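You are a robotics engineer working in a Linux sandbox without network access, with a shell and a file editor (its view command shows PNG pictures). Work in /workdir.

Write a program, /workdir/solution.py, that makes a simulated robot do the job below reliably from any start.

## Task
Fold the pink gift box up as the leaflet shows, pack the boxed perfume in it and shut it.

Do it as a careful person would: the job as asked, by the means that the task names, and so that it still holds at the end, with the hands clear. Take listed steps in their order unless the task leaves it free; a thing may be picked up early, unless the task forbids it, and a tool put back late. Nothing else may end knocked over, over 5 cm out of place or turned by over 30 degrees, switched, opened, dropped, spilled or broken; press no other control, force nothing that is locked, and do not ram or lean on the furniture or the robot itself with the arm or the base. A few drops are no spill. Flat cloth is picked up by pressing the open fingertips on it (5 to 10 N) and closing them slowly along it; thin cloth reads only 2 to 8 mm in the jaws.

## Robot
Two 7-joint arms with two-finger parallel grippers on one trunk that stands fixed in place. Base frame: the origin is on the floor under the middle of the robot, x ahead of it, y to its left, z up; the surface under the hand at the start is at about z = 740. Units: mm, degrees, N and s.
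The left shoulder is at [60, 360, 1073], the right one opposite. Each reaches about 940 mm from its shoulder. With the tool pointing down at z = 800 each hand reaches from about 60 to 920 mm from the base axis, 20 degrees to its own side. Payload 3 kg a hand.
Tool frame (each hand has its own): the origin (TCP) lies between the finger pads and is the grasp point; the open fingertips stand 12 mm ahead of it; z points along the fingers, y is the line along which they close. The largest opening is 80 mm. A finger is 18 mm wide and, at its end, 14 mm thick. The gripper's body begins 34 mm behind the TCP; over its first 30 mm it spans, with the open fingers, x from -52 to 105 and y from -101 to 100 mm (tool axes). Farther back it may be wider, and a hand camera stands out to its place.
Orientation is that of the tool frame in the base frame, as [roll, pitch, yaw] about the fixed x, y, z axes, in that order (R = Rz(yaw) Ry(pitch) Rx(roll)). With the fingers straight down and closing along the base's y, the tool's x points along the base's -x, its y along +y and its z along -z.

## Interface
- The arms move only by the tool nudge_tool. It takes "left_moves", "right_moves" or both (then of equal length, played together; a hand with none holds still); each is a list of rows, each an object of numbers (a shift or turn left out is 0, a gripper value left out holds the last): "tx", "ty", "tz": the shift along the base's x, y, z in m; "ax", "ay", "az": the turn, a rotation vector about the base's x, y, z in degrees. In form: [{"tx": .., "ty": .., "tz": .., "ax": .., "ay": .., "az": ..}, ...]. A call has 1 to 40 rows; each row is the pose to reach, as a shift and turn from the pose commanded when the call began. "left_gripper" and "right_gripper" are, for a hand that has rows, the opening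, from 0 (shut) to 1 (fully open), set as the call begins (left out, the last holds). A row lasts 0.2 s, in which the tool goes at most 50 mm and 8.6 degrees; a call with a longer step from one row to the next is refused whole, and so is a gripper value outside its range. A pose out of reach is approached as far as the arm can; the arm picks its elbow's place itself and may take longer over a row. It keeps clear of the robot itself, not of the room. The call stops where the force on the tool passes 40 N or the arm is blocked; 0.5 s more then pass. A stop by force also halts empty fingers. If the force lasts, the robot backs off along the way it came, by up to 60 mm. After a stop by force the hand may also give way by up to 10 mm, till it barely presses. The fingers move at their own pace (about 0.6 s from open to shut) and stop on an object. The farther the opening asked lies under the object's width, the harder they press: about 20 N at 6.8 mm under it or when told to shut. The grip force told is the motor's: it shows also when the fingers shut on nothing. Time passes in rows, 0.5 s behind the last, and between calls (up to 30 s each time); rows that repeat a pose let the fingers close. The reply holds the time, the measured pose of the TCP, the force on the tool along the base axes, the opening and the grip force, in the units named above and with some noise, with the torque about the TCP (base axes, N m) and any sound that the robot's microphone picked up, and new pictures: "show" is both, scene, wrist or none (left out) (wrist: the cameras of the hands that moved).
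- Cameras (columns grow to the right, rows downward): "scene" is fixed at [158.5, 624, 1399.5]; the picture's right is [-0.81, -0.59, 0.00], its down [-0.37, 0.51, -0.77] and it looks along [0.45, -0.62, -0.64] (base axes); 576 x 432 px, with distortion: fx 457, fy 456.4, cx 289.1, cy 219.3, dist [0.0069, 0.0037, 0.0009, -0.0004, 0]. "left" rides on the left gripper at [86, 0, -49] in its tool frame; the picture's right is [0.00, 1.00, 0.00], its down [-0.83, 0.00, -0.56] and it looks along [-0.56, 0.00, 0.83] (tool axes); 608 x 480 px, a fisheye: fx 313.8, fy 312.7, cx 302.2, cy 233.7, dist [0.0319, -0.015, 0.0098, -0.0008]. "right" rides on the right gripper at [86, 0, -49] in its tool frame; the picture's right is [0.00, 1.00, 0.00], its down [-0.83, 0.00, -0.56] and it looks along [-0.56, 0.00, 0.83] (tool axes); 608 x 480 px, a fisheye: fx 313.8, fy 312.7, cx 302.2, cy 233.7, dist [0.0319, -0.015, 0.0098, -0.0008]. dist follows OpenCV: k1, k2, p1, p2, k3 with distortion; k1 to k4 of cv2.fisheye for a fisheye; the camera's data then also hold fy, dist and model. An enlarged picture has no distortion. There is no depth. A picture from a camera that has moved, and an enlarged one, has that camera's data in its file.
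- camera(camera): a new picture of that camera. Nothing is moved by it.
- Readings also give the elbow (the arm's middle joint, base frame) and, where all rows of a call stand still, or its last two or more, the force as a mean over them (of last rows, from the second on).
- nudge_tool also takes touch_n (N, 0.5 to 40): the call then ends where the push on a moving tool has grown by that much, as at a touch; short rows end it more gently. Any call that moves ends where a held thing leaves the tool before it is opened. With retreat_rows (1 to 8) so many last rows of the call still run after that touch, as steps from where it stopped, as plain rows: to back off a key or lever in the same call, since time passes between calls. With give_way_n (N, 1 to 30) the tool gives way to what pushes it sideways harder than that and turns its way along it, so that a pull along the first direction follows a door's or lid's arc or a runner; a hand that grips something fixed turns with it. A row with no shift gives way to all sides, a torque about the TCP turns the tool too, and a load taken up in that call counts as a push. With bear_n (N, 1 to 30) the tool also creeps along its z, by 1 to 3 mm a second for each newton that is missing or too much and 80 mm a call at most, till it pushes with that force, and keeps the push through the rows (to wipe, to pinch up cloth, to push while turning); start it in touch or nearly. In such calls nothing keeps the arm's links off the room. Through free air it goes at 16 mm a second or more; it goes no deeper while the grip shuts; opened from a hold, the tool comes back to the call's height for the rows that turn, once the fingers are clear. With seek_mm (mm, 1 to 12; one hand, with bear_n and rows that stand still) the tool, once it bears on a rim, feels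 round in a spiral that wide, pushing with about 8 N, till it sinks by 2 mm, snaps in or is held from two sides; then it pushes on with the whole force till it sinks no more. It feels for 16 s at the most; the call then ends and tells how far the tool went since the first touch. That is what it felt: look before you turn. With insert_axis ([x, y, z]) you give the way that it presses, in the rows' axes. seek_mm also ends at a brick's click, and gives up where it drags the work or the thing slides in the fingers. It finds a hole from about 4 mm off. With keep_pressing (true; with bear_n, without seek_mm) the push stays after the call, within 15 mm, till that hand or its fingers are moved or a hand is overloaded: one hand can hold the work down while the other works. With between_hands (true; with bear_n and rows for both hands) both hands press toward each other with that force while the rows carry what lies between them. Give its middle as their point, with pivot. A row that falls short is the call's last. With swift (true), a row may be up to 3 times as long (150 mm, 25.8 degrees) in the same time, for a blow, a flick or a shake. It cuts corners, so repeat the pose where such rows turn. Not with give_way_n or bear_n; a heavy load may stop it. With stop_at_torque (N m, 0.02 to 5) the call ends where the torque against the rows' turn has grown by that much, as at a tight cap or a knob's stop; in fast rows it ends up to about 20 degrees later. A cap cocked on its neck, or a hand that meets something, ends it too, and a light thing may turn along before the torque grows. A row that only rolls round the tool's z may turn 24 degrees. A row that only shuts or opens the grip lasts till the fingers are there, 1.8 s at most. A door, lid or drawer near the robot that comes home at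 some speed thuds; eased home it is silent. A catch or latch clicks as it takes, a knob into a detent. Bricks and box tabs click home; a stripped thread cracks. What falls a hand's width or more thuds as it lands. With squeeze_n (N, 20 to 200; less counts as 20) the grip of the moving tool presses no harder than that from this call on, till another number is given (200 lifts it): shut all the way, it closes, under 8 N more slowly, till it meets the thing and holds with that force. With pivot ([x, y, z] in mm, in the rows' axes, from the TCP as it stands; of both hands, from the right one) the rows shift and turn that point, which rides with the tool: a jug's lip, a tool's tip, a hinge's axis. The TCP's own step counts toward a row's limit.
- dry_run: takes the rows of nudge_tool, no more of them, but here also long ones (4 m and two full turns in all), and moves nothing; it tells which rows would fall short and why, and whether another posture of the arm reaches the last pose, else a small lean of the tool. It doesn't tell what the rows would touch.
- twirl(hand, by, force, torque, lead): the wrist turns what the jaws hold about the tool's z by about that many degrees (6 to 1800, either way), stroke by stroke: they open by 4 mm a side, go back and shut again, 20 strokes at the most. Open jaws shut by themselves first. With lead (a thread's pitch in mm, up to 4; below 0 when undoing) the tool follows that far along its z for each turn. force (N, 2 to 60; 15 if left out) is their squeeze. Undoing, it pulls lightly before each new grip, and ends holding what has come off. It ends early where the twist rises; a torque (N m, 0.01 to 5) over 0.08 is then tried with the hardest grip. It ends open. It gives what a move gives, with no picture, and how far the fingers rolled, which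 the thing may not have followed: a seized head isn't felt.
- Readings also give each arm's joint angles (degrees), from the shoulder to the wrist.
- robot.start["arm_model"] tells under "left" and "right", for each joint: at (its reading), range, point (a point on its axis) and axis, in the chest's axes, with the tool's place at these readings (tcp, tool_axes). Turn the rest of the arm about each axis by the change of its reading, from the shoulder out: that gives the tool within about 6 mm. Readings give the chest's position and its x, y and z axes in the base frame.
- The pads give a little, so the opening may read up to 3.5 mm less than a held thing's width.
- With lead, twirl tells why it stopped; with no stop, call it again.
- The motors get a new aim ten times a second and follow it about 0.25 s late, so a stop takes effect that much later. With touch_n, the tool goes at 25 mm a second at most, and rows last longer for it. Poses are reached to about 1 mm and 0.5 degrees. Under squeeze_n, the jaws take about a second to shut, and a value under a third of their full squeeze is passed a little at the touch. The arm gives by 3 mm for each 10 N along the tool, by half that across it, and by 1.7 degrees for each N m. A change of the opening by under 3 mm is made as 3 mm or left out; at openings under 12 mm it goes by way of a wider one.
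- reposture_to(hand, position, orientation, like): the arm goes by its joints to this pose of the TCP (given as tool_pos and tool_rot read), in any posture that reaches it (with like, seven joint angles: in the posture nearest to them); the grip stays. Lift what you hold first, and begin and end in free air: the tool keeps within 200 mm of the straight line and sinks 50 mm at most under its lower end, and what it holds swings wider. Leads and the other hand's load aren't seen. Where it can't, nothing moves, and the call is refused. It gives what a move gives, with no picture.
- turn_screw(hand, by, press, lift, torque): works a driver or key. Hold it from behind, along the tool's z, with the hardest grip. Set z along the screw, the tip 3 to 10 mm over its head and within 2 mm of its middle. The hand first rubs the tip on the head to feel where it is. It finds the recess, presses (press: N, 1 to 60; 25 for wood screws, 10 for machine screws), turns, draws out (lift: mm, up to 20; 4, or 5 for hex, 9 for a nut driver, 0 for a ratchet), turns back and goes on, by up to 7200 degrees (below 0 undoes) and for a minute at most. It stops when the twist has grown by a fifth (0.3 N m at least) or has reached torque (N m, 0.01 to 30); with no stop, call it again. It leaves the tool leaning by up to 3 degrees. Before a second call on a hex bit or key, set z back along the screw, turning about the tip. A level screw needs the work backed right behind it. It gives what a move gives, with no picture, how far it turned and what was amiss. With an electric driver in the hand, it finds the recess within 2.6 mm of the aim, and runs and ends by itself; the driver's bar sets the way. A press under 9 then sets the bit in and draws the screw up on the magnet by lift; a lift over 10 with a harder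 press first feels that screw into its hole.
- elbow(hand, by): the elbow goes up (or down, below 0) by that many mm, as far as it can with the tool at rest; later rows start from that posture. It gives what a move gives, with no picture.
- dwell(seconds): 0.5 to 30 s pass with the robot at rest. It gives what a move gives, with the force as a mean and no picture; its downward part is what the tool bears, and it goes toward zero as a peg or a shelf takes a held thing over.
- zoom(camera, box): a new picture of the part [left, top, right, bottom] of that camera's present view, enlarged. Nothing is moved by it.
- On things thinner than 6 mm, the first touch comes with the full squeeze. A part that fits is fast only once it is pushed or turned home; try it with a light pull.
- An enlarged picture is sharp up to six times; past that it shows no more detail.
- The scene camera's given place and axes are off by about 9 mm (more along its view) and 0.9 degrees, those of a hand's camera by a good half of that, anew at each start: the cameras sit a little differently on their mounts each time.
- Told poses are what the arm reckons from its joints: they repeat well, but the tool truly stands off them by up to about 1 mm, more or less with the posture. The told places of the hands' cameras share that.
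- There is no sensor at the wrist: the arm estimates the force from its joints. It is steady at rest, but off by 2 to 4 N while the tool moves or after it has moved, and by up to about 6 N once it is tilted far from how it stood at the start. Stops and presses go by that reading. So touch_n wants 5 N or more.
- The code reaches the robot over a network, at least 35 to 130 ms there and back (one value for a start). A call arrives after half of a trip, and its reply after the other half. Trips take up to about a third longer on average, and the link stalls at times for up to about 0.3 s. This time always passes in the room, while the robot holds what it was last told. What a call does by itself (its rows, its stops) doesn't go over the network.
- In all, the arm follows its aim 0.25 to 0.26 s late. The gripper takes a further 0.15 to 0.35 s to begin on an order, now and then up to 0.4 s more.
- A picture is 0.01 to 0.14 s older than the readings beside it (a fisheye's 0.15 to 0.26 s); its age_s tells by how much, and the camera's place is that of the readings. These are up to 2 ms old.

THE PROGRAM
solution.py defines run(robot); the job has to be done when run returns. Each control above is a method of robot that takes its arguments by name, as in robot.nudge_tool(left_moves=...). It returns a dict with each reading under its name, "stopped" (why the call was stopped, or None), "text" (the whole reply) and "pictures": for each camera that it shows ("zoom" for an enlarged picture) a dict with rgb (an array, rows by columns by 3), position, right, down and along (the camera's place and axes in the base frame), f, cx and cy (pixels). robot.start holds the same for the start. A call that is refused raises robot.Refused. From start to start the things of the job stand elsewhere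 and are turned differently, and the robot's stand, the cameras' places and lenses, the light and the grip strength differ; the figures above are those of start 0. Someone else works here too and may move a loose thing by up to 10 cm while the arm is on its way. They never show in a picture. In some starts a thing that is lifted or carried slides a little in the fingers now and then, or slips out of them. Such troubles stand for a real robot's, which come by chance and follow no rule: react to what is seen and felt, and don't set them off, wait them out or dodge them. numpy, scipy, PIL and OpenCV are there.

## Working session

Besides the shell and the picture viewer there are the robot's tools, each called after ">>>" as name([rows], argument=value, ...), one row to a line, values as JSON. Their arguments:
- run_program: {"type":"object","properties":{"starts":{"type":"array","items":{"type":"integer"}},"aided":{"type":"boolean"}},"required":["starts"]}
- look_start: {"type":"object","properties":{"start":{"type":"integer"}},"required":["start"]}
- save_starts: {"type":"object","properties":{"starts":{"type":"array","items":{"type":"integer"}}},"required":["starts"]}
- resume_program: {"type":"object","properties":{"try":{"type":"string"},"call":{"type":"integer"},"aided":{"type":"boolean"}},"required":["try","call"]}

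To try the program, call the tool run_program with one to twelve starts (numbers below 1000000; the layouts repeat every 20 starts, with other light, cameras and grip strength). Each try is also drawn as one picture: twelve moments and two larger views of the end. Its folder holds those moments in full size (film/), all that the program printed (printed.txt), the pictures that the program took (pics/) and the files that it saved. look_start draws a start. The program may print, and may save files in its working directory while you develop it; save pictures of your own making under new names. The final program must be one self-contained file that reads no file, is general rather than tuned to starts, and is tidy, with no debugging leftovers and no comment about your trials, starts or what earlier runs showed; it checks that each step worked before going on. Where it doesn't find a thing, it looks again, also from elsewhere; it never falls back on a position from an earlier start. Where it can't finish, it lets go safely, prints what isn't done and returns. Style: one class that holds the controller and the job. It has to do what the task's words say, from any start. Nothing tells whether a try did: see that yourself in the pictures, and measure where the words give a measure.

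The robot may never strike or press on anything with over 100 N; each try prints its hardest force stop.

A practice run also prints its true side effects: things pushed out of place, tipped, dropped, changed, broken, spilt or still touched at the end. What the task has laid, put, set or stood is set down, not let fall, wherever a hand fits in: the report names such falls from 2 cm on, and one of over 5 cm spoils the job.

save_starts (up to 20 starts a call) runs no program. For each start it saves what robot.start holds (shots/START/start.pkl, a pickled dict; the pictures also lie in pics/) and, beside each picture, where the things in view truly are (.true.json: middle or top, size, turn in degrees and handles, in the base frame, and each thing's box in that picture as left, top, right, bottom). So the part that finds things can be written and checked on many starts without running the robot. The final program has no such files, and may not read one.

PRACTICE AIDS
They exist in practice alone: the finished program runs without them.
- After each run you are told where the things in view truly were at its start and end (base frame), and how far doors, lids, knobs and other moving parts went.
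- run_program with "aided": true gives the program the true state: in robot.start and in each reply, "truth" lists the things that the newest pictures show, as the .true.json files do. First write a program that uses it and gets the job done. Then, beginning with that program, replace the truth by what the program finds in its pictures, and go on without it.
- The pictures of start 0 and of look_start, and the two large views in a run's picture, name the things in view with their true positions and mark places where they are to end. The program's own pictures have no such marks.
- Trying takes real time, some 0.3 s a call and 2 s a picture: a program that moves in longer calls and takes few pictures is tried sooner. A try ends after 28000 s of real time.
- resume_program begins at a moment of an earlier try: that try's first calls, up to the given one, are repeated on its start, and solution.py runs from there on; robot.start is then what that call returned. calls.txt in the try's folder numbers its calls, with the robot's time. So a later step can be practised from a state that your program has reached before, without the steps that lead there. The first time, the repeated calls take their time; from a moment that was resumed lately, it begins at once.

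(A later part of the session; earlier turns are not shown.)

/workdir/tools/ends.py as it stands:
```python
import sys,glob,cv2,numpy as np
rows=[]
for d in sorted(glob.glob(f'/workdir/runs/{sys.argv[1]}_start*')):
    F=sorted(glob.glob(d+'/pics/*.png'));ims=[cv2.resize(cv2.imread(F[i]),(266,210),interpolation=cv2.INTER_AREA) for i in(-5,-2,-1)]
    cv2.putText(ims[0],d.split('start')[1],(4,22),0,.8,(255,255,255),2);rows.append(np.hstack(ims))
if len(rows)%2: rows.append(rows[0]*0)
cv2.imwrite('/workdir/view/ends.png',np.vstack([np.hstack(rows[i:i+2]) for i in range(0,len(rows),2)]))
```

>>> run_program(starts=[130,131,132,133,134,135,136,137,138,139])

```text
start 130: the program ran to its end; ended at 725 s after 399 calls; force stops 0; side effects: none; picture: runs/051_start130/film.png
truly, at the start (base frame, mm): pink gift box middle [517.0, 152.0, 741.0], turned -44.0 degrees; boxed perfume middle [482.0, -271.0, 756.0], turned -145.0 degrees; pink gift box inside top [519.0, 155.0, 743.0], turned -44.0 degrees; pink gift box left back ear middle [494.0, 286.0, 741.0], turned to 0.0 degrees (shut 90.0, open 0.0); pink gift box left lid wing middle [559.0, 339.0, 741.0], turned to 0.0 degrees (shut 90.0, open 0.0); pink gift box back wall middle [574.0, 212.0, 741.0], turned to -0.0 degrees (shut 90.0, open 0.0); pink gift box left outer wall middle [432.0, 233.0, 741.0], turned to -0.0 degrees (shut 90.0, open 0.0); pink gift box lid middle [630.0, 271.0, 741.0], turned to -0.0 degrees (shut 90.0, open 0.0); pink gift box left wall top middle [408.0, 255.0, 741.0], turned to 0.0 degrees (shut 90.0, open 0.0); pink gift box left inner wall middle [385.0, 277.0, 741.0], turned to 0.0 degrees (shut 90.0, open 0.0); pink gift box tuck flap middle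 [683.0, 327.0, 741.0], turned to -0.0 degrees (shut 90.0, open 0.0); purple pyjama top middle [927.0, -323.0, 784.0], its own corners (two of the hem, then the upper outer ends) [[1021.0, -320.0, 743.0], [915.0, -341.0, 742.0], [1014.0, -199.0, 752.0], [992.0, -386.0, 741.0]], the middle of its top edge [819.0, -285.0, 744.0], 12% lying open; pink gift box right inner wall middle [648.0, 27.0, 741.0], turned to 0.0 degrees (shut 90.0, open 0.0); pink gift box left front ear middle [382.0, 167.0, 741.0], turned to -0.0 degrees (shut 90.0, open 0.0); pink gift box right lid wing middle [702.0, 204.0, 741.0], turned to 0.0 degrees (shut 90.0, open 0.0); pink gift box right front ear middle [539.0, 18.0, 741.0], turned to -0.0 degrees (shut 90.0, open 0.0)
truly, at the end (base frame, mm): pink gift box middle [492.0, 78.0, 742.0], turned -92.0 degrees; pink gift box right wall top middle [489.0, -8.0, 800.0], turned to 87.5 degrees (shut 90.0, open 0.0); pink gift box left wall top middle [495.0, 163.0, 799.0], turned to 94.9 degrees (shut 90.0, open 0.0); pink gift box right outer wall middle [488.0, -11.0, 771.0], turned to 89.5 degrees (shut 90.0, open 0.0); pink gift box right lid wing middle [490.0, 3.0, 776.0], turned to 95.9 degrees (shut 90.0, open 0.0); pink gift box right inner wall middle [489.0, -4.0, 771.0], turned to 91.8 degrees (shut 90.0, open 0.0); pink gift box left outer wall middle [495.0, 166.0, 771.0], turned to 89.5 degrees (shut 90.0, open 0.0); pink gift box left inner wall middle [495.0, 159.0, 770.0], turned to 84.4 degrees (shut 90.0, open 0.0); pink gift box left lid wing middle [495.0, 153.0, 776.0], turned to 94.3 degrees (shut 90.0, open 0.0); pink gift box lid middle [492.0, 77.0, 797.0], turned to 91.5 degrees (shut 90.0, open 0.0); pink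 gift box front wall middle [438.0, 80.0, 770.0], turned to 89.4 degrees (shut 90.0, open 0.0); pink gift box tuck flap middle [441.0, 79.0, 769.0], turned to 88.0 degrees (shut 90.0, open 0.0); pink gift box back wall middle [545.0, 76.0, 771.0], turned to 91.0 degrees (shut 90.0, open 0.0); gift box leaflet middle [898.0, 160.0, 873.0], turned -94.0 degrees
truly, parts that move: pink gift box left back ear turns from 90 (shut) to 0 (open) degrees: 0 at the start, -20 to 143 on the way, 89.5 at the end; pink gift box left lid wing turns from 90 (shut) to 0 (open) degrees: 0 at the start, -0.1 to 166.3 on the way, 94.3 at the end; pink gift box back wall turns from 90 (shut) to 0 (open) degrees: -0 at the start, -0.4 to 145.1 on the way, 91 at the end; pink gift box left outer wall turns from 90 (shut) to 0 (open) degrees: -0 at the start, -0.1 to 90.4 on the way, 89.5 at the end; pink gift box lid turns from 90 (shut) to 0 (open) degrees: -0 at the start, -93.6 to 91.5 on the way, 91.5 at the end; pink gift box left wall top turns from 90 (shut) to 0 (open) degrees: 0 at the start, -0.2 to 99.1 on the way, 94.9 at the end; pink gift box left inner wall turns from 90 (shut) to 0 (open) degrees: 0 at the start, 0 to 111.2 on the way, 84.4 at the end; pink gift box tuck flap turns from 90 (shut) to 0 (open) degrees: -0 at the start, -5.9 to 127.4 on the way, 88 at the end
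The perfume is packed and the box is shut.

start 131: the program ran to its end; ended at 668 s after 382 calls; force stops 0; side effects: none; picture: runs/051_start131/film.png
truly, at the start (base frame, mm): pink gift box middle [493.0, 186.0, 741.0], turned -82.0 degrees; boxed perfume middle [564.0, -163.0, 756.0], turned -72.0 degrees; pink gift box inside top [497.0, 187.0, 743.0], turned -82.0 degrees; pink gift box left outer wall middle [478.0, 303.0, 741.0], turned to -0.0 degrees (shut 90.0, open 0.0); pink gift box left wall top middle [473.0, 335.0, 741.0], turned to 0.0 degrees (shut 90.0, open 0.0); pink gift box left back ear middle [560.0, 305.0, 741.0], turned to 0.0 degrees (shut 90.0, open 0.0); pink gift box left inner wall middle [469.0, 366.0, 741.0], turned to 0.0 degrees (shut 90.0, open 0.0); pink gift box left front ear middle [398.0, 283.0, 741.0], turned to -0.0 degrees (shut 90.0, open 0.0); pink gift box back wall middle [576.0, 197.0, 741.0], turned to -0.0 degrees (shut 90.0, open 0.0); pink gift box left lid wing middle [644.0, 305.0, 741.0], turned to 0.0 degrees (shut 90.0, open 0.0); pink gift box front wall middle [411.0, 175.0, 741.0], turned to 0.0 degrees (shut 90.0, open 0.0); pink gift box lid middle [656.0, 208.0, 741.0], turned to -0.0 degrees (shut 90.0, open 0.0); pink gift box right back ear middle [588.0, 89.0, 741.0], turned to 0.0 degrees (shut 90.0, open 0.0); pink gift box right outer wall middle [509.0, 70.0, 741.0], turned to -0.0 degrees (shut 90.0, open 0.0); pink gift box tuck flap middle [733.0, 218.0, 741.0], turned to -0.0 degrees (shut 90.0, open 0.0); pink gift box right inner wall middle [517.0, 6.0, 741.0], turned to 0.0 degrees (shut 90.0, open 0.0)
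truly, at the end (base frame, mm): pink gift box right wall top middle [495.0, -17.0, 800.0], turned to 87.6 degrees (shut 90.0, open 0.0); pink gift box left wall top middle [503.0, 153.0, 799.0], turned to 94.9 degrees (shut 90.0, open 0.0); pink gift box right outer wall middle [495.0, -21.0, 771.0], turned to 89.5 degrees (shut 90.0, open 0.0); pink gift box right lid wing middle [496.0, -8.0, 776.0], turned to 94.1 degrees (shut 90.0, open 0.0); pink gift box right inner wall middle [495.0, -14.0, 771.0], turned to 91.7 degrees (shut 90.0, open 0.0); pink gift box left outer wall middle [503.0, 156.0, 771.0], turned to 89.5 degrees (shut 90.0, open 0.0); pink gift box left inner wall middle [503.0, 149.0, 770.0], turned to 84.4 degrees (shut 90.0, open 0.0); pink gift box left lid wing middle [504.0, 143.0, 776.0], turned to 94.8 degrees (shut 90.0, open 0.0); pink gift box lid middle [500.0, 68.0, 797.0], turned to 91.5 degrees (shut 90.0, open 0.0); pink gift box front wall middle [445.0, 70.0, 770.0], turned to 89.5 degrees (shut 90.0, open 0.0); pink gift box back wall middle [553.0, 65.0, 771.0], turned to 90.9 degrees (shut 90.0, open 0.0); gift box leaflet middle [895.0, 285.0, 873.0], turned -76.0 degrees
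truly, parts that move: pink gift box left outer wall turns from 90 (shut) to 0 (open) degrees: -0 at the start, -0.2 to 90.4 on the way, 89.5 at the end; pink gift box left wall top turns from 90 (shut) to 0 (open) degrees: 0 at the start, -0.2 to 98.4 on the way, 94.9 at the end; pink gift box left back ear turns from 90 (shut) to 0 (open) degrees: 0 at the start, -16.3 to 145.5 on the way, 89.5 at the end; pink gift box left inner wall turns from 90 (shut) to 0 (open) degrees: 0 at the start, 0 to 100.2 on the way, 84.4 at the end; pink gift box left front ear turns from 90 (shut) to 0 (open) degrees: -0 at the start, -19 to 149.4 on the way, 89.5 at the end; pink gift box back wall turns from 90 (shut) to 0 (open) degrees: -0 at the start, -0.4 to 143.6 on the way, 90.9 at the end; pink gift box left lid wing turns from 90 (shut) to 0 (open) degrees: 0 at the start, -0.2 to 167.3 on the way, 94.8 at the end; pink gift box front wall turns from 90 (shut) to 0 (open) degrees: 0 at the start, 0 to 145 on the way, 89.5 at the end
The perfume is packed and the box is shut.

start 132: the program ran to its end; ended at 701 s after 390 calls; force stops 0; side effects: none; picture: runs/051_start132/film.png
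truly, at the start (base frame, mm): pink gift box middle [472.0, 172.0, 741.0], turned -41.0 degrees; boxed perfume middle [552.0, -180.0, 756.0], turned 123.0 degrees; pink gift box inside top [474.0, 175.0, 743.0], turned -41.0 degrees; pink gift box lid middle [579.0, 296.0, 741.0], turned to -0.0 degrees (shut 90.0, open 0.0); pink gift box back wall middle [526.0, 235.0, 741.0], turned to -0.0 degrees (shut 90.0, open 0.0); pink gift box tuck flap middle [630.0, 355.0, 741.0], turned to -0.0 degrees (shut 90.0, open 0.0); pink gift box left lid wing middle [505.0, 361.0, 741.0], turned to 0.0 degrees (shut 90.0, open 0.0); pink gift box right lid wing middle [654.0, 233.0, 741.0], turned to 0.0 degrees (shut 90.0, open 0.0); pink gift box left back ear middle [443.0, 305.0, 741.0], turned to 0.0 degrees (shut 90.0, open 0.0); pink gift box right back ear middle [607.0, 163.0, 741.0], turned to 0.0 degrees (shut 90.0, open 0.0); pink gift box left outer wall middle [383.0, 249.0, 741.0], turned to -0.0 degrees (shut 90.0, open 0.0); pink gift box right outer wall middle [561.0, 95.0, 741.0], turned to -0.0 degrees (shut 90.0, open 0.0); pink gift box left wall top middle [358.0, 270.0, 741.0], turned to 0.0 degrees (shut 90.0, open 0.0); pink gift box right wall top middle [585.0, 74.0, 741.0], turned to 0.0 degrees (shut 90.0, open 0.0); pink gift box left inner wall middle [334.0, 290.0, 741.0], turned to 0.0 degrees (shut 90.0, open 0.0); pink gift box front wall middle [418.0, 109.0, 741.0], turned to 0.0 degrees (shut 90.0, open 0.0)
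truly, at the end (base frame, mm): pink gift box right wall top middle [505.0, -4.0, 800.0], turned to 87.8 degrees (shut 90.0, open 0.0); pink gift box left wall top middle [498.0, 166.0, 799.0], turned to 94.1 degrees (shut 90.0, open 0.0); pink gift box right outer wall middle [505.0, -8.0, 771.0], turned to 89.5 degrees (shut 90.0, open 0.0); pink gift box right lid wing middle [505.0, 4.0, 776.0], turned to 89.8 degrees (shut 90.0, open 0.0); pink gift box right inner wall middle [505.0, -1.0, 771.0], turned to 91.5 degrees (shut 90.0, open 0.0); pink gift box left outer wall middle [498.0, 169.0, 771.0], turned to 89.5 degrees (shut 90.0, open 0.0); pink gift box left inner wall middle [498.0, 162.0, 771.0], turned to 85.2 degrees (shut 90.0, open 0.0); pink gift box left lid wing middle [499.0, 156.0, 776.0], turned to 95.0 degrees (shut 90.0, open 0.0); pink gift box lid middle [502.0, 81.0, 797.0], turned to 91.5 degrees (shut 90.0, open 0.0); pink gift box front wall middle [447.0, 79.0, 770.0], turned to 89.4 degrees (shut 90.0, open 0.0); pink gift box tuck flap middle [450.0, 79.0, 769.0], turned to 88.0 degrees (shut 90.0, open 0.0); pink gift box back wall middle [555.0, 83.0, 771.0], turned to 91.0 degrees (shut 90.0, open 0.0); gift box leaflet middle [863.0, 155.0, 873.0], turned -102.0 degrees
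truly, parts that move: pink gift box lid turns from 90 (shut) to 0 (open) degrees: -0 at the start, -92.7 to 91.5 on the way, 91.5 at the end; pink gift box back wall turns from 90 (shut) to 0 (open) degrees: -0 at the start, -0.7 to 144.8 on the way, 91 at the end; pink gift box tuck flap turns from 90 (shut) to 0 (open) degrees: -0 at the start, -7.4 to 126.2 on the way, 88 at the end; pink gift box left lid wing turns from 90 (shut) to 0 (open) degrees: 0 at the start, -0.1 to 164.1 on the way, 95 at the end; pink gift box right lid wing turns from 90 (shut) to 0 (open) degrees: 0 at the start, 0 to 157.8 on the way, 89.8 at the end; pink gift box left back ear turns from 90 (shut) to 0 (open) degrees: 0 at the start, -19 to 139.9 on the way, 89.5 at the end; pink gift box right back ear turns from 90 (shut) to 0 (open) degrees: 0 at the start, -19 to 142.7 on the way, 89.5 at the end; pink gift box left outer wall turns from 90 (shut) to 0 (open) degrees: -0 at the start, -0.2 to 90.4 on the way, 89.5 at the end
The perfume is packed and the box is shut.

start 133: the program ran to its end; ended at 719 s after 403 calls; force stops 2, the hardest at 40 N; side effects: none; picture: runs/051_start133/film.png
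truly, at the start (base frame, mm): pink gift box middle [387.0, 72.0, 741.0], turned -86.0 degrees; boxed perfume middle [418.0, -208.0, 756.0], turned -101.0 degrees; pink gift box inside top [391.0, 73.0, 743.0], turned -86.0 degrees; pink gift box left lid wing middle [545.0, 181.0, 741.0], turned to 0.0 degrees (shut 90.0, open 0.0); pink gift box left back ear middle [461.0, 186.0, 741.0], turned to 0.0 degrees (shut 90.0, open 0.0); pink gift box left wall top middle [377.0, 222.0, 741.0], turned to 0.0 degrees (shut 90.0, open 0.0); pink gift box left inner wall middle [375.0, 254.0, 741.0], turned to 0.0 degrees (shut 90.0, open 0.0); pink gift box left outer wall middle [379.0, 190.0, 741.0], turned to -0.0 degrees (shut 90.0, open 0.0); pink gift box lid middle [551.0, 83.0, 741.0], turned to -0.0 degrees (shut 90.0, open 0.0); pink gift box back wall middle [470.0, 78.0, 741.0], turned to -0.0 degrees (shut 90.0, open 0.0); gift box leaflet middle [805.0, 215.0, 873.0], turned -88.0 degrees; pink gift box tuck flap middle [629.0, 88.0, 741.0], turned to -0.0 degrees (shut 90.0, open 0.0); blue plug middle [633.0, -477.0, 745.0], turned -94.0 degrees; pink gift box right inner wall middle [399.0, -109.0, 741.0], turned to 0.0 degrees (shut 90.0, open 0.0); purple pyjama top middle [822.0, -306.0, 784.0], its own corners (two of the hem, then the upper outer ends) [[916.0, -304.0, 743.0], [811.0, -324.0, 742.0], [911.0, -183.0, 752.0], [887.0, -370.0, 741.0]], the middle of its top edge [714.0, -267.0, 744.0], 12% lying open; blue lead middle [526.0, -505.0, 742.0]
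truly, at the end (base frame, mm): pink gift box middle [493.0, 76.0, 741.0], turned -91.0 degrees; pink gift box right wall top middle [491.0, -9.0, 800.0], turned to 87.6 degrees (shut 90.0, open 0.0); pink gift box left wall top middle [494.0, 162.0, 799.0], turned to 94.1 degrees (shut 90.0, open 0.0); pink gift box right outer wall middle [491.0, -12.0, 771.0], turned to 89.5 degrees (shut 90.0, open 0.0); pink gift box right lid wing middle [492.0, 0.0, 776.0], turned to 92.5 degrees (shut 90.0, open 0.0); pink gift box right inner wall middle [491.0, -5.0, 771.0], turned to 91.7 degrees (shut 90.0, open 0.0); pink gift box left outer wall middle [494.0, 165.0, 771.0], turned to 89.5 degrees (shut 90.0, open 0.0); pink gift box left inner wall middle [494.0, 158.0, 771.0], turned to 85.2 degrees (shut 90.0, open 0.0); pink gift box left lid wing middle [495.0, 152.0, 776.0], turned to 93.3 degrees (shut 90.0, open 0.0); pink gift box lid middle [493.0, 76.0, 797.0], turned to 91.5 degrees (shut 90.0, open 0.0); pink gift box front wall middle [438.0, 77.0, 770.0], turned to 89.4 degrees (shut 90.0, open 0.0); pink gift box tuck flap middle [441.0, 77.0, 769.0], turned to 88.1 degrees (shut 90.0, open 0.0); pink gift box back wall middle [546.0, 75.0, 771.0], turned to 91.0 degrees (shut 90.0, open 0.0); gift box leaflet middle [805.0, 215.0, 873.0], turned -88.0 degrees; purple pyjama top middle [822.0, -306.0, 784.0], its own corners (two of the hem, then the upper outer ends) [[916.0, -304.0, 743.0], [811.0, -324.0, 742.0], [911.0, -183.0, 752.0], [887.0, -370.0, 741.0]], the middle of its top edge [714.0, -267.0, 744.0], 12% lying open
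truly, parts that move: pink gift box left lid wing turns from 90 (shut) to 0 (open) degrees: 0 at the start, -0.1 to 162.8 on the way, 93.3 at the end; pink gift box left back ear turns from 90 (shut) to 0 (open) degrees: 0 at the start, -19.5 to 141.8 on the way, 89.5 at the end; pink gift box left wall top turns from 90 (shut) to 0 (open) degrees: 0 at the start, -0.2 to 99.2 on the way, 94.1 at the end; pink gift box left inner wall turns from 90 (shut) to 0 (open) degrees: 0 at the start, 0 to 108.4 on the way, 85.2 at the end; pink gift box left outer wall turns from 90 (shut) to 0 (open) degrees: -0 at the start, -0 to 90.4 on the way, 89.5 at the end; pink gift box lid turns from 90 (shut) to 0 (open) degrees: -0 at the start, -92.5 to 91.5 on the way, 91.5 at the end; pink gift box back wall turns from 90 (shut) to 0 (open) degrees: -0 at the start, -0.7 to 145 on the way, 91 at the end; pink gift box tuck flap turns from 90 (shut) to 0 (open) degrees: -0 at the start, -5.7 to 126.4 on the way, 88.1 at the end
The perfume is packed and the box is shut.

start 134: the program ran to its end; ended at 671 s after 381 calls; force stops 1, the hardest at 40 N; side effects: none; picture: runs/051_start134/film.png
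truly, at the start (base frame, mm): pink gift box middle [426.0, 91.0, 741.0], turned -113.0 degrees; boxed perfume middle [439.0, -244.0, 756.0], turned -170.0 degrees; pink gift box inside top [430.0, 89.0, 743.0], turned -113.0 degrees; pink gift box right lid wing middle [540.0, -64.0, 741.0], turned to 0.0 degrees (shut 90.0, open 0.0); pink gift box left inner wall middle [497.0, 258.0, 741.0], turned to 0.0 degrees (shut 90.0, open 0.0); pink gift box left wall top middle [484.0, 229.0, 741.0], turned to 0.0 degrees (shut 90.0, open 0.0); pink gift box left back ear middle [543.0, 159.0, 741.0], turned to 0.0 degrees (shut 90.0, open 0.0); pink gift box left outer wall middle [472.0, 199.0, 741.0], turned to -0.0 degrees (shut 90.0, open 0.0); pink gift box tuck flap middle [649.0, -3.0, 741.0], turned to -0.0 degrees (shut 90.0, open 0.0); pink gift box left lid wing middle [616.0, 117.0, 741.0], turned to 0.0 degrees (shut 90.0, open 0.0); purple pyjama top middle [873.0, -328.0, 784.0], its own corners (two of the hem, then the upper outer ends) [[967.0, -328.0, 743.0], [860.0, -346.0, 742.0], [963.0, -207.0, 752.0], [936.0, -394.0, 741.0]], the middle of its top edge [765.0, -287.0, 744.0], 12% lying open; pink gift box right back ear middle [459.0, -41.0, 741.0], turned to 0.0 degrees (shut 90.0, open 0.0); pink gift box left front ear middle [393.0, 223.0, 741.0], turned to -0.0 degrees (shut 90.0, open 0.0); pink gift box lid middle [577.0, 27.0, 741.0], turned to -0.0 degrees (shut 90.0, open 0.0); pink gift box back wall middle [503.0, 58.0, 741.0], turned to -0.0 degrees (shut 90.0, open 0.0); blue plug middle [680.0, -496.0, 745.0], turned -95.0 degrees
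truly, at the end (base frame, mm): pink gift box right wall top middle [502.0, -6.0, 800.0], turned to 87.9 degrees (shut 90.0, open 0.0); pink gift box left wall top middle [505.0, 165.0, 799.0], turned to 94.9 degrees (shut 90.0, open 0.0); pink gift box right outer wall middle [502.0, -9.0, 771.0], turned to 89.5 degrees (shut 90.0, open 0.0); pink gift box right lid wing middle [503.0, 3.0, 776.0], turned to 91.8 degrees (shut 90.0, open 0.0); pink gift box right inner wall middle [502.0, -2.0, 771.0], turned to 91.4 degrees (shut 90.0, open 0.0); pink gift box left outer wall middle [505.0, 168.0, 771.0], turned to 89.5 degrees (shut 90.0, open 0.0); pink gift box left inner wall middle [505.0, 161.0, 770.0], turned to 84.4 degrees (shut 90.0, open 0.0); pink gift box left lid wing middle [506.0, 155.0, 776.0], turned to 94.8 degrees (shut 90.0, open 0.0); pink gift box lid middle [504.0, 80.0, 797.0], turned to 91.5 degrees (shut 90.0, open 0.0); pink gift box front wall middle [449.0, 81.0, 770.0], turned to 89.4 degrees (shut 90.0, open 0.0); pink gift box tuck flap middle [452.0, 81.0, 769.0], turned to 88.0 degrees (shut 90.0, open 0.0); pink gift box back wall middle [557.0, 79.0, 771.0], turned to 91.0 degrees (shut 90.0, open 0.0); gift box leaflet middle [875.0, 177.0, 873.0], turned -109.0 degrees
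truly, parts that move: pink gift box right lid wing turns from 90 (shut) to 0 (open) degrees: 0 at the start, -0.2 to 158.2 on the way, 91.8 at the end; pink gift box left inner wall turns from 90 (shut) to 0 (open) degrees: 0 at the start, 0 to 107.9 on the way, 84.4 at the end; pink gift box left wall top turns from 90 (shut) to 0 (open) degrees: 0 at the start, -0.2 to 98.7 on the way, 94.9 at the end; pink gift box left back ear turns from 90 (shut) to 0 (open) degrees: 0 at the start, -19.1 to 144.8 on the way, 89.5 at the end; pink gift box left outer wall turns from 90 (shut) to 0 (open) degrees: -0 at the start, -0 to 90.4 on the way, 89.5 at the end; pink gift box tuck flap turns from 90 (shut) to 0 (open) degrees: -0 at the start, -7.9 to 127.4 on the way, 88 at the end; pink gift box left lid wing turns from 90 (shut) to 0 (open) degrees: 0 at the start, -0.2 to 162.9 on the way, 94.8 at the end; pink gift box right back ear turns from 90 (shut) to 0 (open) degrees: 0 at the start, -19.1 to 143.3 on the way, 89.5 at the end
The perfume is packed and the box is shut.

start 135: the program ran to its end; ended at 732 s after 396 calls; force stops 0; side effects: none; picture: runs/051_start135/film.png
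truly, at the start (base frame, mm): pink gift box middle [438.0, 256.0, 741.0], turned -54.0 degrees; boxed perfume middle [534.0, -199.0, 756.0], turned -38.0 degrees; pink gift box inside top [441.0, 259.0, 743.0], turned -54.0 degrees; pink gift box right inner wall middle [543.0, 109.0, 741.0], turned to 0.0 degrees (shut 90.0, open 0.0); pink gift box right wall top middle [525.0, 134.0, 741.0], turned to 0.0 degrees (shut 90.0, open 0.0); pink gift box right front ear middle [434.0, 121.0, 741.0], turned to -0.0 degrees (shut 90.0, open 0.0); pink gift box right outer wall middle [506.0, 161.0, 741.0], turned to -0.0 degrees (shut 90.0, open 0.0); pink gift box left back ear middle [441.0, 392.0, 741.0], turned to 0.0 degrees (shut 90.0, open 0.0); pink gift box left lid wing middle [515.0, 432.0, 741.0], turned to 0.0 degrees (shut 90.0, open 0.0); pink gift box back wall middle [505.0, 305.0, 741.0], turned to -0.0 degrees (shut 90.0, open 0.0); pink gift box lid middle [571.0, 352.0, 741.0], turned to -0.0 degrees (shut 90.0, open 0.0); pink gift box left outer wall middle [369.0, 352.0, 741.0], turned to -0.0 degrees (shut 90.0, open 0.0); pink gift box left wall top middle [351.0, 378.0, 741.0], turned to 0.0 degrees (shut 90.0, open 0.0); pink gift box tuck flap middle [635.0, 397.0, 741.0], turned to -0.0 degrees (shut 90.0, open 0.0); pink gift box right back ear middle [567.0, 215.0, 741.0], turned to 0.0 degrees (shut 90.0, open 0.0); pink gift box left inner wall middle [332.0, 404.0, 741.0], turned to 0.0 degrees (shut 90.0, open 0.0)
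truly, at the end (base frame, mm): pink gift box right wall top middle [486.0, -23.0, 800.0], turned to 87.4 degrees (shut 90.0, open 0.0); pink gift box left wall top middle [493.0, 148.0, 800.0], turned to 90.3 degrees (shut 90.0, open 0.0); pink gift box right outer wall middle [486.0, -26.0, 771.0], turned to 89.5 degrees (shut 90.0, open 0.0); pink gift box right lid wing middle [487.0, -13.0, 776.0], turned to 94.0 degrees (shut 90.0, open 0.0); pink gift box right inner wall middle [486.0, -19.0, 771.0], turned to 91.8 degrees (shut 90.0, open 0.0); pink gift box left outer wall middle [493.0, 151.0, 771.0], turned to 89.5 degrees (shut 90.0, open 0.0); pink gift box left inner wall middle [493.0, 144.0, 771.0], turned to 89.0 degrees (shut 90.0, open 0.0); pink gift box lid middle [490.0, 63.0, 797.0], turned to 91.5 degrees (shut 90.0, open 0.0); pink gift box front wall middle [435.0, 65.0, 770.0], turned to 89.3 degrees (shut 90.0, open 0.0); pink gift box tuck flap middle [438.0, 65.0, 769.0], turned to 88.1 degrees (shut 90.0, open 0.0); pink gift box back wall middle [543.0, 60.0, 771.0], turned to 91.0 degrees (shut 90.0, open 0.0); gift box leaflet middle [875.0, 231.0, 873.0], turned -82.0 degrees
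truly, parts that move: pink gift box right inner wall turns from 90 (shut) to 0 (open) degrees: 0 at the start, 0 to 116.1 on the way, 91.8 at the end; pink gift box right wall top turns from 90 (shut) to 0 (open) degrees: 0 at the start, -0.2 to 88.8 on the way, 87.4 at the end; pink gift box right front ear turns from 90 (shut) to 0 (open) degrees: -0 at the start, -13.9 to 147 on the way, 89.5 at the end; pink gift box right outer wall turns from 90 (shut) to 0 (open) degrees: -0 at the start, -0.5 to 90.5 on the way, 89.5 at the end; pink gift box left back ear turns from 90 (shut) to 0 (open) degrees: 0 at the start, -19.5 to 141.1 on the way, 89.5 at the end; pink gift box left lid wing turns from 90 (shut) to 0 (open) degrees: 0 at the start, 0 to 167.3 on the way, 94.1 at the end; pink gift box back wall turns from 90 (shut) to 0 (open) degrees: -0 at the start, -0.6 to 145 on the way, 91 at the end; pink gift box lid turns from 90 (shut) to 0 (open) degrees: -0 at the start, -93.4 to 91.5 on the way, 91.5 at the end
The perfume is packed and the box is shut.

start 136: the program ran to its end; ended at 696 s after 396 calls; force stops 1, the hardest at 40 N; side effects: none; picture: runs/051_start136/film.png
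truly, at the start (base frame, mm): pink gift box middle [496.0, 251.0, 741.0], turned -138.0 degrees; boxed perfume middle [490.0, -116.0, 756.0], turned 56.0 degrees; pink gift box inside top [499.0, 248.0, 743.0], turned -138.0 degrees; pink gift box left front ear middle [521.0, 385.0, 741.0], turned to -0.0 degrees (shut 90.0, open 0.0); pink gift box front wall middle [440.0, 312.0, 741.0], turned to 0.0 degrees (shut 90.0, open 0.0); pink gift box right lid wing middle [535.0, 63.0, 741.0], turned to 0.0 degrees (shut 90.0, open 0.0); pink gift box right back ear middle [471.0, 118.0, 741.0], turned to 0.0 degrees (shut 90.0, open 0.0); pink gift box right inner wall middle [362.0, 129.0, 741.0], turned to 0.0 degrees (shut 90.0, open 0.0); pink gift box right wall top middle [385.0, 150.0, 741.0], turned to 0.0 degrees (shut 90.0, open 0.0); pink gift box left outer wall middle [583.0, 330.0, 741.0], turned to -0.0 degrees (shut 90.0, open 0.0); pink gift box left wall top middle [607.0, 352.0, 741.0], turned to 0.0 degrees (shut 90.0, open 0.0); pink gift box right outer wall middle [409.0, 172.0, 741.0], turned to -0.0 degrees (shut 90.0, open 0.0); pink gift box left inner wall middle [630.0, 373.0, 741.0], turned to 0.0 degrees (shut 90.0, open 0.0); pink gift box right front ear middle [361.0, 238.0, 741.0], turned to -0.0 degrees (shut 90.0, open 0.0); pink gift box lid middle [607.0, 129.0, 741.0], turned to -0.0 degrees (shut 90.0, open 0.0); pink gift box back wall middle [552.0, 190.0, 741.0], turned to -0.0 degrees (shut 90.0, open 0.0)
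truly, at the end (base frame, mm): pink gift box right wall top middle [505.0, -8.0, 800.0], turned to 88.0 degrees (shut 90.0, open 0.0); pink gift box left wall top middle [503.0, 162.0, 799.0], turned to 93.4 degrees (shut 90.0, open 0.0); pink gift box right outer wall middle [505.0, -11.0, 771.0], turned to 89.5 degrees (shut 90.0, open 0.0); pink gift box right lid wing middle [506.0, 0.0, 776.0], turned to 88.9 degrees (shut 90.0, open 0.0); pink gift box right inner wall middle [505.0, -4.0, 771.0], turned to 91.2 degrees (shut 90.0, open 0.0); pink gift box left outer wall middle [503.0, 166.0, 771.0], turned to 89.5 degrees (shut 90.0, open 0.0); pink gift box left inner wall middle [503.0, 159.0, 771.0], turned to 85.9 degrees (shut 90.0, open 0.0); pink gift box left lid wing middle [504.0, 152.0, 776.0], turned to 95.7 degrees (shut 90.0, open 0.0); pink gift box lid middle [505.0, 77.0, 797.0], turned to 91.5 degrees (shut 90.0, open 0.0); pink gift box front wall middle [450.0, 77.0, 770.0], turned to 89.4 degrees (shut 90.0, open 0.0); pink gift box tuck flap middle [453.0, 77.0, 769.0], turned to 88.0 degrees (shut 90.0, open 0.0); pink gift box back wall middle [558.0, 78.0, 771.0], turned to 91.0 degrees (shut 90.0, open 0.0); gift box leaflet middle [851.0, 266.0, 873.0], turned -87.0 degrees; blue lead middle [661.0, -382.0, 742.0]; blue plug middle [764.0, -344.0, 745.0], turned -88.0 degrees
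truly, parts that move: pink gift box left front ear turns from 90 (shut) to 0 (open) degrees: -0 at the start, -15.8 to 143.2 on the way, 89.5 at the end; pink gift box front wall turns from 90 (shut) to 0 (open) degrees: 0 at the start, 0 to 143.7 on the way, 89.4 at the end; pink gift box right lid wing turns from 90 (shut) to 0 (open) degrees: 0 at the start, 0 to 161.8 on the way, 88.9 at the end; pink gift box right back ear turns from 90 (shut) to 0 (open) degrees: 0 at the start, -16.8 to 142.3 on the way, 89.5 at the end; pink gift box right inner wall turns from 90 (shut) to 0 (open) degrees: 0 at the start, 0 to 119.5 on the way, 91.2 at the end; pink gift box right wall top turns from 90 (shut) to 0 (open) degrees: 0 at the start, -0.2 to 89.5 on the way, 88 at the end; pink gift box left outer wall turns from 90 (shut) to 0 (open) degrees: -0 at the start, -0 to 90.4 on the way, 89.5 at the end; pink gift box left wall top turns from 90 (shut) to 0 (open) degrees: 0 at the start, -0.2 to 98.2 on the way, 93.4 at the end
The perfume is packed and the box is shut.

start 137: the program ran to its end; ended at 693 s after 393 calls; force stops 1, the hardest at 40 N; side effects: none; picture: runs/051_start137/film.png
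truly, at the start (base frame, mm): pink gift box middle [597.0, 159.0, 741.0], turned -85.0 degrees; boxed perfume middle [672.0, -133.0, 756.0], turned 69.0 degrees; pink gift box inside top [601.0, 159.0, 743.0], turned -85.0 degrees; pink gift box right inner wall middle [612.0, -22.0, 741.0], turned to 0.0 degrees (shut 90.0, open 0.0); pink gift box right wall top middle [609.0, 10.0, 741.0], turned to 0.0 degrees (shut 90.0, open 0.0); pink gift box left front ear middle [507.0, 260.0, 741.0], turned to -0.0 degrees (shut 90.0, open 0.0); pink gift box right front ear middle [524.0, 44.0, 741.0], turned to -0.0 degrees (shut 90.0, open 0.0); pink gift box right outer wall middle [607.0, 42.0, 741.0], turned to -0.0 degrees (shut 90.0, open 0.0); pink gift box left wall top middle [585.0, 308.0, 741.0], turned to 0.0 degrees (shut 90.0, open 0.0); pink gift box left inner wall middle [582.0, 340.0, 741.0], turned to 0.0 degrees (shut 90.0, open 0.0); pink gift box left outer wall middle [587.0, 276.0, 741.0], turned to -0.0 degrees (shut 90.0, open 0.0); pink gift box front wall middle [515.0, 152.0, 741.0], turned to 0.0 degrees (shut 90.0, open 0.0); pink gift box right back ear middle [687.0, 57.0, 741.0], turned to 0.0 degrees (shut 90.0, open 0.0); pink gift box left back ear middle [669.0, 274.0, 741.0], turned to 0.0 degrees (shut 90.0, open 0.0); pink gift box right lid wing middle [769.0, 75.0, 741.0], turned to 0.0 degrees (shut 90.0, open 0.0); pink gift box back wall middle [680.0, 166.0, 741.0], turned to -0.0 degrees (shut 90.0, open 0.0)
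truly, at the end (base frame, mm): pink gift box right wall top middle [532.0, -19.0, 800.0], turned to 88.0 degrees (shut 90.0, open 0.0); pink gift box left wall top middle [532.0, 152.0, 800.0], turned to 89.1 degrees (shut 90.0, open 0.0); pink gift box right outer wall middle [532.0, -22.0, 771.0], turned to 89.5 degrees (shut 90.0, open 0.0); pink gift box right lid wing middle [533.0, -9.0, 776.0], turned to 95.2 degrees (shut 90.0, open 0.0); pink gift box right inner wall middle [532.0, -15.0, 771.0], turned to 91.3 degrees (shut 90.0, open 0.0); pink gift box left outer wall middle [532.0, 155.0, 771.0], turned to 89.5 degrees (shut 90.0, open 0.0); pink gift box left inner wall middle [532.0, 148.0, 771.0], turned to 90.2 degrees (shut 90.0, open 0.0); pink gift box lid middle [533.0, 66.0, 797.0], turned to 91.5 degrees (shut 90.0, open 0.0); pink gift box front wall middle [478.0, 67.0, 770.0], turned to 89.4 degrees (shut 90.0, open 0.0); pink gift box back wall middle [586.0, 66.0, 771.0], turned to 91.0 degrees (shut 90.0, open 0.0)
truly, parts that move: pink gift box right inner wall turns from 90 (shut) to 0 (open) degrees: 0 at the start, 0 to 114.5 on the way, 91.3 at the end; pink gift box right wall top turns from 90 (shut) to 0 (open) degrees: 0 at the start, -0.2 to 89.4 on the way, 88 at the end; pink gift box left front ear turns from 90 (shut) to 0 (open) degrees: -0 at the start, -15 to 146.7 on the way, 89.5 at the end; pink gift box right front ear turns from 90 (shut) to 0 (open) degrees: -0 at the start, -15 to 147.6 on the way, 89.5 at the end; pink gift box right outer wall turns from 90 (shut) to 0 (open) degrees: -0 at the start, -0.3 to 90.4 on the way, 89.5 at the end; pink gift box left wall top turns from 90 (shut) to 0 (open) degrees: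 0 at the start, -0.2 to 98.7 on the way, 89.1 at the end; pink gift box left inner wall turns from 90 (shut) to 0 (open) degrees: 0 at the start, 0 to 106.2 on the way, 90.2 at the end; pink gift box left outer wall turns from 90 (shut) to 0 (open) degrees: -0 at the start, -0 to 90.5 on the way, 89.5 at the end
The perfume is packed and the box is shut.

start 138: the program ran to its end; ended at 702 s after 396 calls; force stops 0; side effects: none; picture: runs/051_start138/film.png
truly, at the start (base frame, mm): pink gift box middle [428.0, 193.0, 741.0], turned -122.0 degrees; boxed perfume middle [497.0, -143.0, 756.0], turned 41.0 degrees; pink gift box inside top [431.0, 191.0, 743.0], turned -122.0 degrees; pink gift box left front ear middle [415.0, 328.0, 741.0], turned to -0.0 degrees (shut 90.0, open 0.0); pink gift box left outer wall middle [489.0, 293.0, 741.0], turned to -0.0 degrees (shut 90.0, open 0.0); pink gift box left wall top middle [506.0, 321.0, 741.0], turned to 0.0 degrees (shut 90.0, open 0.0); pink gift box front wall middle [357.0, 236.0, 741.0], turned to 0.0 degrees (shut 90.0, open 0.0); pink gift box left inner wall middle [523.0, 348.0, 741.0], turned to 0.0 degrees (shut 90.0, open 0.0); pink gift box left back ear middle [554.0, 243.0, 741.0], turned to 0.0 degrees (shut 90.0, open 0.0); pink gift box back wall middle [498.0, 149.0, 741.0], turned to -0.0 degrees (shut 90.0, open 0.0); pink gift box right front ear middle [301.0, 143.0, 741.0], turned to -0.0 degrees (shut 90.0, open 0.0); pink gift box right lid wing middle [517.0, 23.0, 741.0], turned to 0.0 degrees (shut 90.0, open 0.0); pink gift box tuck flap middle [634.0, 66.0, 741.0], turned to -0.0 degrees (shut 90.0, open 0.0); pink gift box right outer wall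 middle [366.0, 93.0, 741.0], turned to -0.0 degrees (shut 90.0, open 0.0); pink gift box left lid wing middle [620.0, 190.0, 741.0], turned to 0.0 degrees (shut 90.0, open 0.0); pink gift box lid middle [568.0, 107.0, 741.0], turned to -0.0 degrees (shut 90.0, open 0.0)
truly, at the end (base frame, mm): pink gift box right wall top middle [497.0, -9.0, 800.0], turned to 87.5 degrees (shut 90.0, open 0.0); pink gift box left wall top middle [501.0, 161.0, 799.0], turned to 94.1 degrees (shut 90.0, open 0.0); pink gift box right outer wall middle [497.0, -13.0, 771.0], turned to 89.5 degrees (shut 90.0, open 0.0); pink gift box right lid wing middle [498.0, -1.0, 776.0], turned to 90.8 degrees (shut 90.0, open 0.0); pink gift box right inner wall middle [498.0, -6.0, 771.0], turned to 91.7 degrees (shut 90.0, open 0.0); pink gift box left outer wall middle [501.0, 164.0, 771.0], turned to 89.5 degrees (shut 90.0, open 0.0); pink gift box left inner wall middle [501.0, 157.0, 771.0], turned to 85.2 degrees (shut 90.0, open 0.0); pink gift box left lid wing middle [502.0, 151.0, 776.0], turned to 95.0 degrees (shut 90.0, open 0.0); pink gift box lid middle [500.0, 76.0, 797.0], turned to 91.5 degrees (shut 90.0, open 0.0); pink gift box front wall middle [445.0, 77.0, 770.0], turned to 89.4 degrees (shut 90.0, open 0.0); pink gift box tuck flap middle [448.0, 77.0, 769.0], turned to 88.1 degrees (shut 90.0, open 0.0); pink gift box back wall middle [553.0, 75.0, 771.0], turned to 91.0 degrees (shut 90.0, open 0.0); gift box leaflet middle [844.0, 184.0, 873.0], turned -88.0 degrees
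truly, parts that move: pink gift box left front ear turns from 90 (shut) to 0 (open) degrees: -0 at the start, -17.3 to 148.6 on the way, 89.5 at the end; pink gift box left outer wall turns from 90 (shut) to 0 (open) degrees: -0 at the start, -0 to 90.4 on the way, 89.5 at the end; pink gift box left wall top turns from 90 (shut) to 0 (open) degrees: 0 at the start, -0.2 to 98.9 on the way, 94.1 at the end; pink gift box front wall turns from 90 (shut) to 0 (open) degrees: 0 at the start, 0 to 144.3 on the way, 89.4 at the end; pink gift box left inner wall turns from 90 (shut) to 0 (open) degrees: 0 at the start, 0 to 101.7 on the way, 85.2 at the end; pink gift box left back ear turns from 90 (shut) to 0 (open) degrees: 0 at the start, -18.7 to 143.1 on the way, 89.5 at the end; pink gift box back wall turns from 90 (shut) to 0 (open) degrees: -0 at the start, -0.6 to 144.7 on the way, 91 at the end; pink gift box right front ear turns from 90 (shut) to 0 (open) degrees: -0 at the start, -17.3 to 148.1 on the way, 89.5 at the end
The perfume is packed and the box is shut.

start 139: the program ran to its end; ended at 696 s after 399 calls; force stops 1, the hardest at 40 N; side effects: none; picture: runs/051_start139/film.png
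truly, at the start (base frame, mm): pink gift box middle [394.0, 106.0, 741.0], turned -118.0 degrees; boxed perfume middle [406.0, -233.0, 756.0], turned 38.0 degrees; pink gift box inside top [398.0, 104.0, 743.0], turned -118.0 degrees; pink gift box left back ear middle [517.0, 164.0, 741.0], turned to 0.0 degrees (shut 90.0, open 0.0); pink gift box left outer wall middle [450.0, 210.0, 741.0], turned to -0.0 degrees (shut 90.0, open 0.0); pink gift box left wall top middle [465.0, 239.0, 741.0], turned to 0.0 degrees (shut 90.0, open 0.0); pink gift box left inner wall middle [480.0, 267.0, 741.0], turned to 0.0 degrees (shut 90.0, open 0.0); pink gift box left lid wing middle [586.0, 115.0, 741.0], turned to 0.0 degrees (shut 90.0, open 0.0); pink gift box back wall middle [467.0, 67.0, 741.0], turned to -0.0 degrees (shut 90.0, open 0.0); pink gift box left front ear middle [373.0, 241.0, 741.0], turned to -0.0 degrees (shut 90.0, open 0.0); pink gift box lid middle [539.0, 29.0, 741.0], turned to -0.0 degrees (shut 90.0, open 0.0); pink gift box front wall middle [321.0, 145.0, 741.0], turned to 0.0 degrees (shut 90.0, open 0.0); purple pyjama top middle [857.0, -303.0, 784.0], its own corners (two of the hem, then the upper outer ends) [[951.0, -299.0, 743.0], [845.0, -322.0, 742.0], [942.0, -177.0, 752.0], [923.0, -365.0, 741.0]], the middle of its top edge [748.0, -267.0, 744.0], 12% lying open; pink gift box tuck flap middle [608.0, -8.0, 741.0], turned to -0.0 degrees (shut 90.0, open 0.0); gift box leaflet middle [806.0, 84.0, 873.0], turned -102.0 degrees; pink gift box right lid wing middle [493.0, -58.0, 741.0], turned to 0.0 degrees (shut 90.0, open 0.0)
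truly, at the end (base frame, mm): pink gift box right wall top middle [459.0, -7.0, 800.0], turned to 88.1 degrees (shut 90.0, open 0.0); pink gift box left wall top middle [457.0, 163.0, 799.0], turned to 94.5 degrees (shut 90.0, open 0.0); pink gift box right outer wall middle [459.0, -11.0, 771.0], turned to 89.5 degrees (shut 90.0, open 0.0); pink gift box right lid wing middle [460.0, 1.0, 776.0], turned to 90.3 degrees (shut 90.0, open 0.0); pink gift box right inner wall middle [459.0, -4.0, 771.0], turned to 91.2 degrees (shut 90.0, open 0.0); pink gift box left outer wall middle [457.0, 166.0, 771.0], turned to 89.5 degrees (shut 90.0, open 0.0); pink gift box left inner wall middle [457.0, 159.0, 770.0], turned to 84.8 degrees (shut 90.0, open 0.0); pink gift box left lid wing middle [458.0, 153.0, 776.0], turned to 94.0 degrees (shut 90.0, open 0.0); pink gift box lid middle [459.0, 78.0, 797.0], turned to 91.5 degrees (shut 90.0, open 0.0); pink gift box front wall middle [404.0, 77.0, 770.0], turned to 89.4 degrees (shut 90.0, open 0.0); pink gift box tuck flap middle [407.0, 77.0, 769.0], turned to 88.1 degrees (shut 90.0, open 0.0); pink gift box back wall middle [512.0, 78.0, 771.0], turned to 91.0 degrees (shut 90.0, open 0.0); gift box leaflet middle [806.0, 84.0, 873.0], turned -102.0 degrees
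truly, parts that move: pink gift box left back ear turns from 90 (shut) to 0 (open) degrees: 0 at the start, -19.7 to 140.9 on the way, 89.5 at the end; pink gift box left outer wall turns from 90 (shut) to 0 (open) degrees: -0 at the start, -0.1 to 90.4 on the way, 89.5 at the end; pink gift box left wall top turns from 90 (shut) to 0 (open) degrees: 0 at the start, -0.2 to 99.1 on the way, 94.5 at the end; pink gift box left inner wall turns from 90 (shut) to 0 (open) degrees: 0 at the start, 0 to 100.6 on the way, 84.8 at the end; pink gift box left lid wing turns from 90 (shut) to 0 (open) degrees: 0 at the start, 0 to 170.2 on the way, 94 at the end; pink gift box back wall turns from 90 (shut) to 0 (open) degrees: -0 at the start, -0.6 to 145 on the way, 91 at the end; pink gift box left front ear turns from 90 (shut) to 0 (open) degrees: -0 at the start, -18 to 149 on the way, 89.5 at the end; pink gift box lid turns from 90 (shut) to 0 (open) degrees: -0 at the start, -93.4 to 91.5 on the way, 91.5 at the end
The perfume is packed and the box is shut.
```

```bash
cd /workdir && for d in runs/051_*; do echo "$d: $(cat $d/printed.txt | tr '\n' '|') pics=$(ls $d/pics/*.png | wc -l)"; done; python3 tools/ends.py 051
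```

```text
runs/051_start130: The perfume is packed and the box is shut.| pics=59
runs/051_start131: The perfume is packed and the box is shut.| pics=55
runs/051_start132: The perfume is packed and the box is shut.| pics=59
runs/051_start133: The perfume is packed and the box is shut.| pics=59
runs/051_start134: The perfume is packed and the box is shut.| pics=57
runs/051_start135: The perfume is packed and the box is shut.| pics=57
runs/051_start136: The perfume is packed and the box is shut.| pics=59
runs/051_start137: The perfume is packed and the box is shut.| pics=57
runs/051_start138: The perfume is packed and the box is shut.| pics=59
runs/051_start139: The perfume is packed and the box is shut.| pics=59
```

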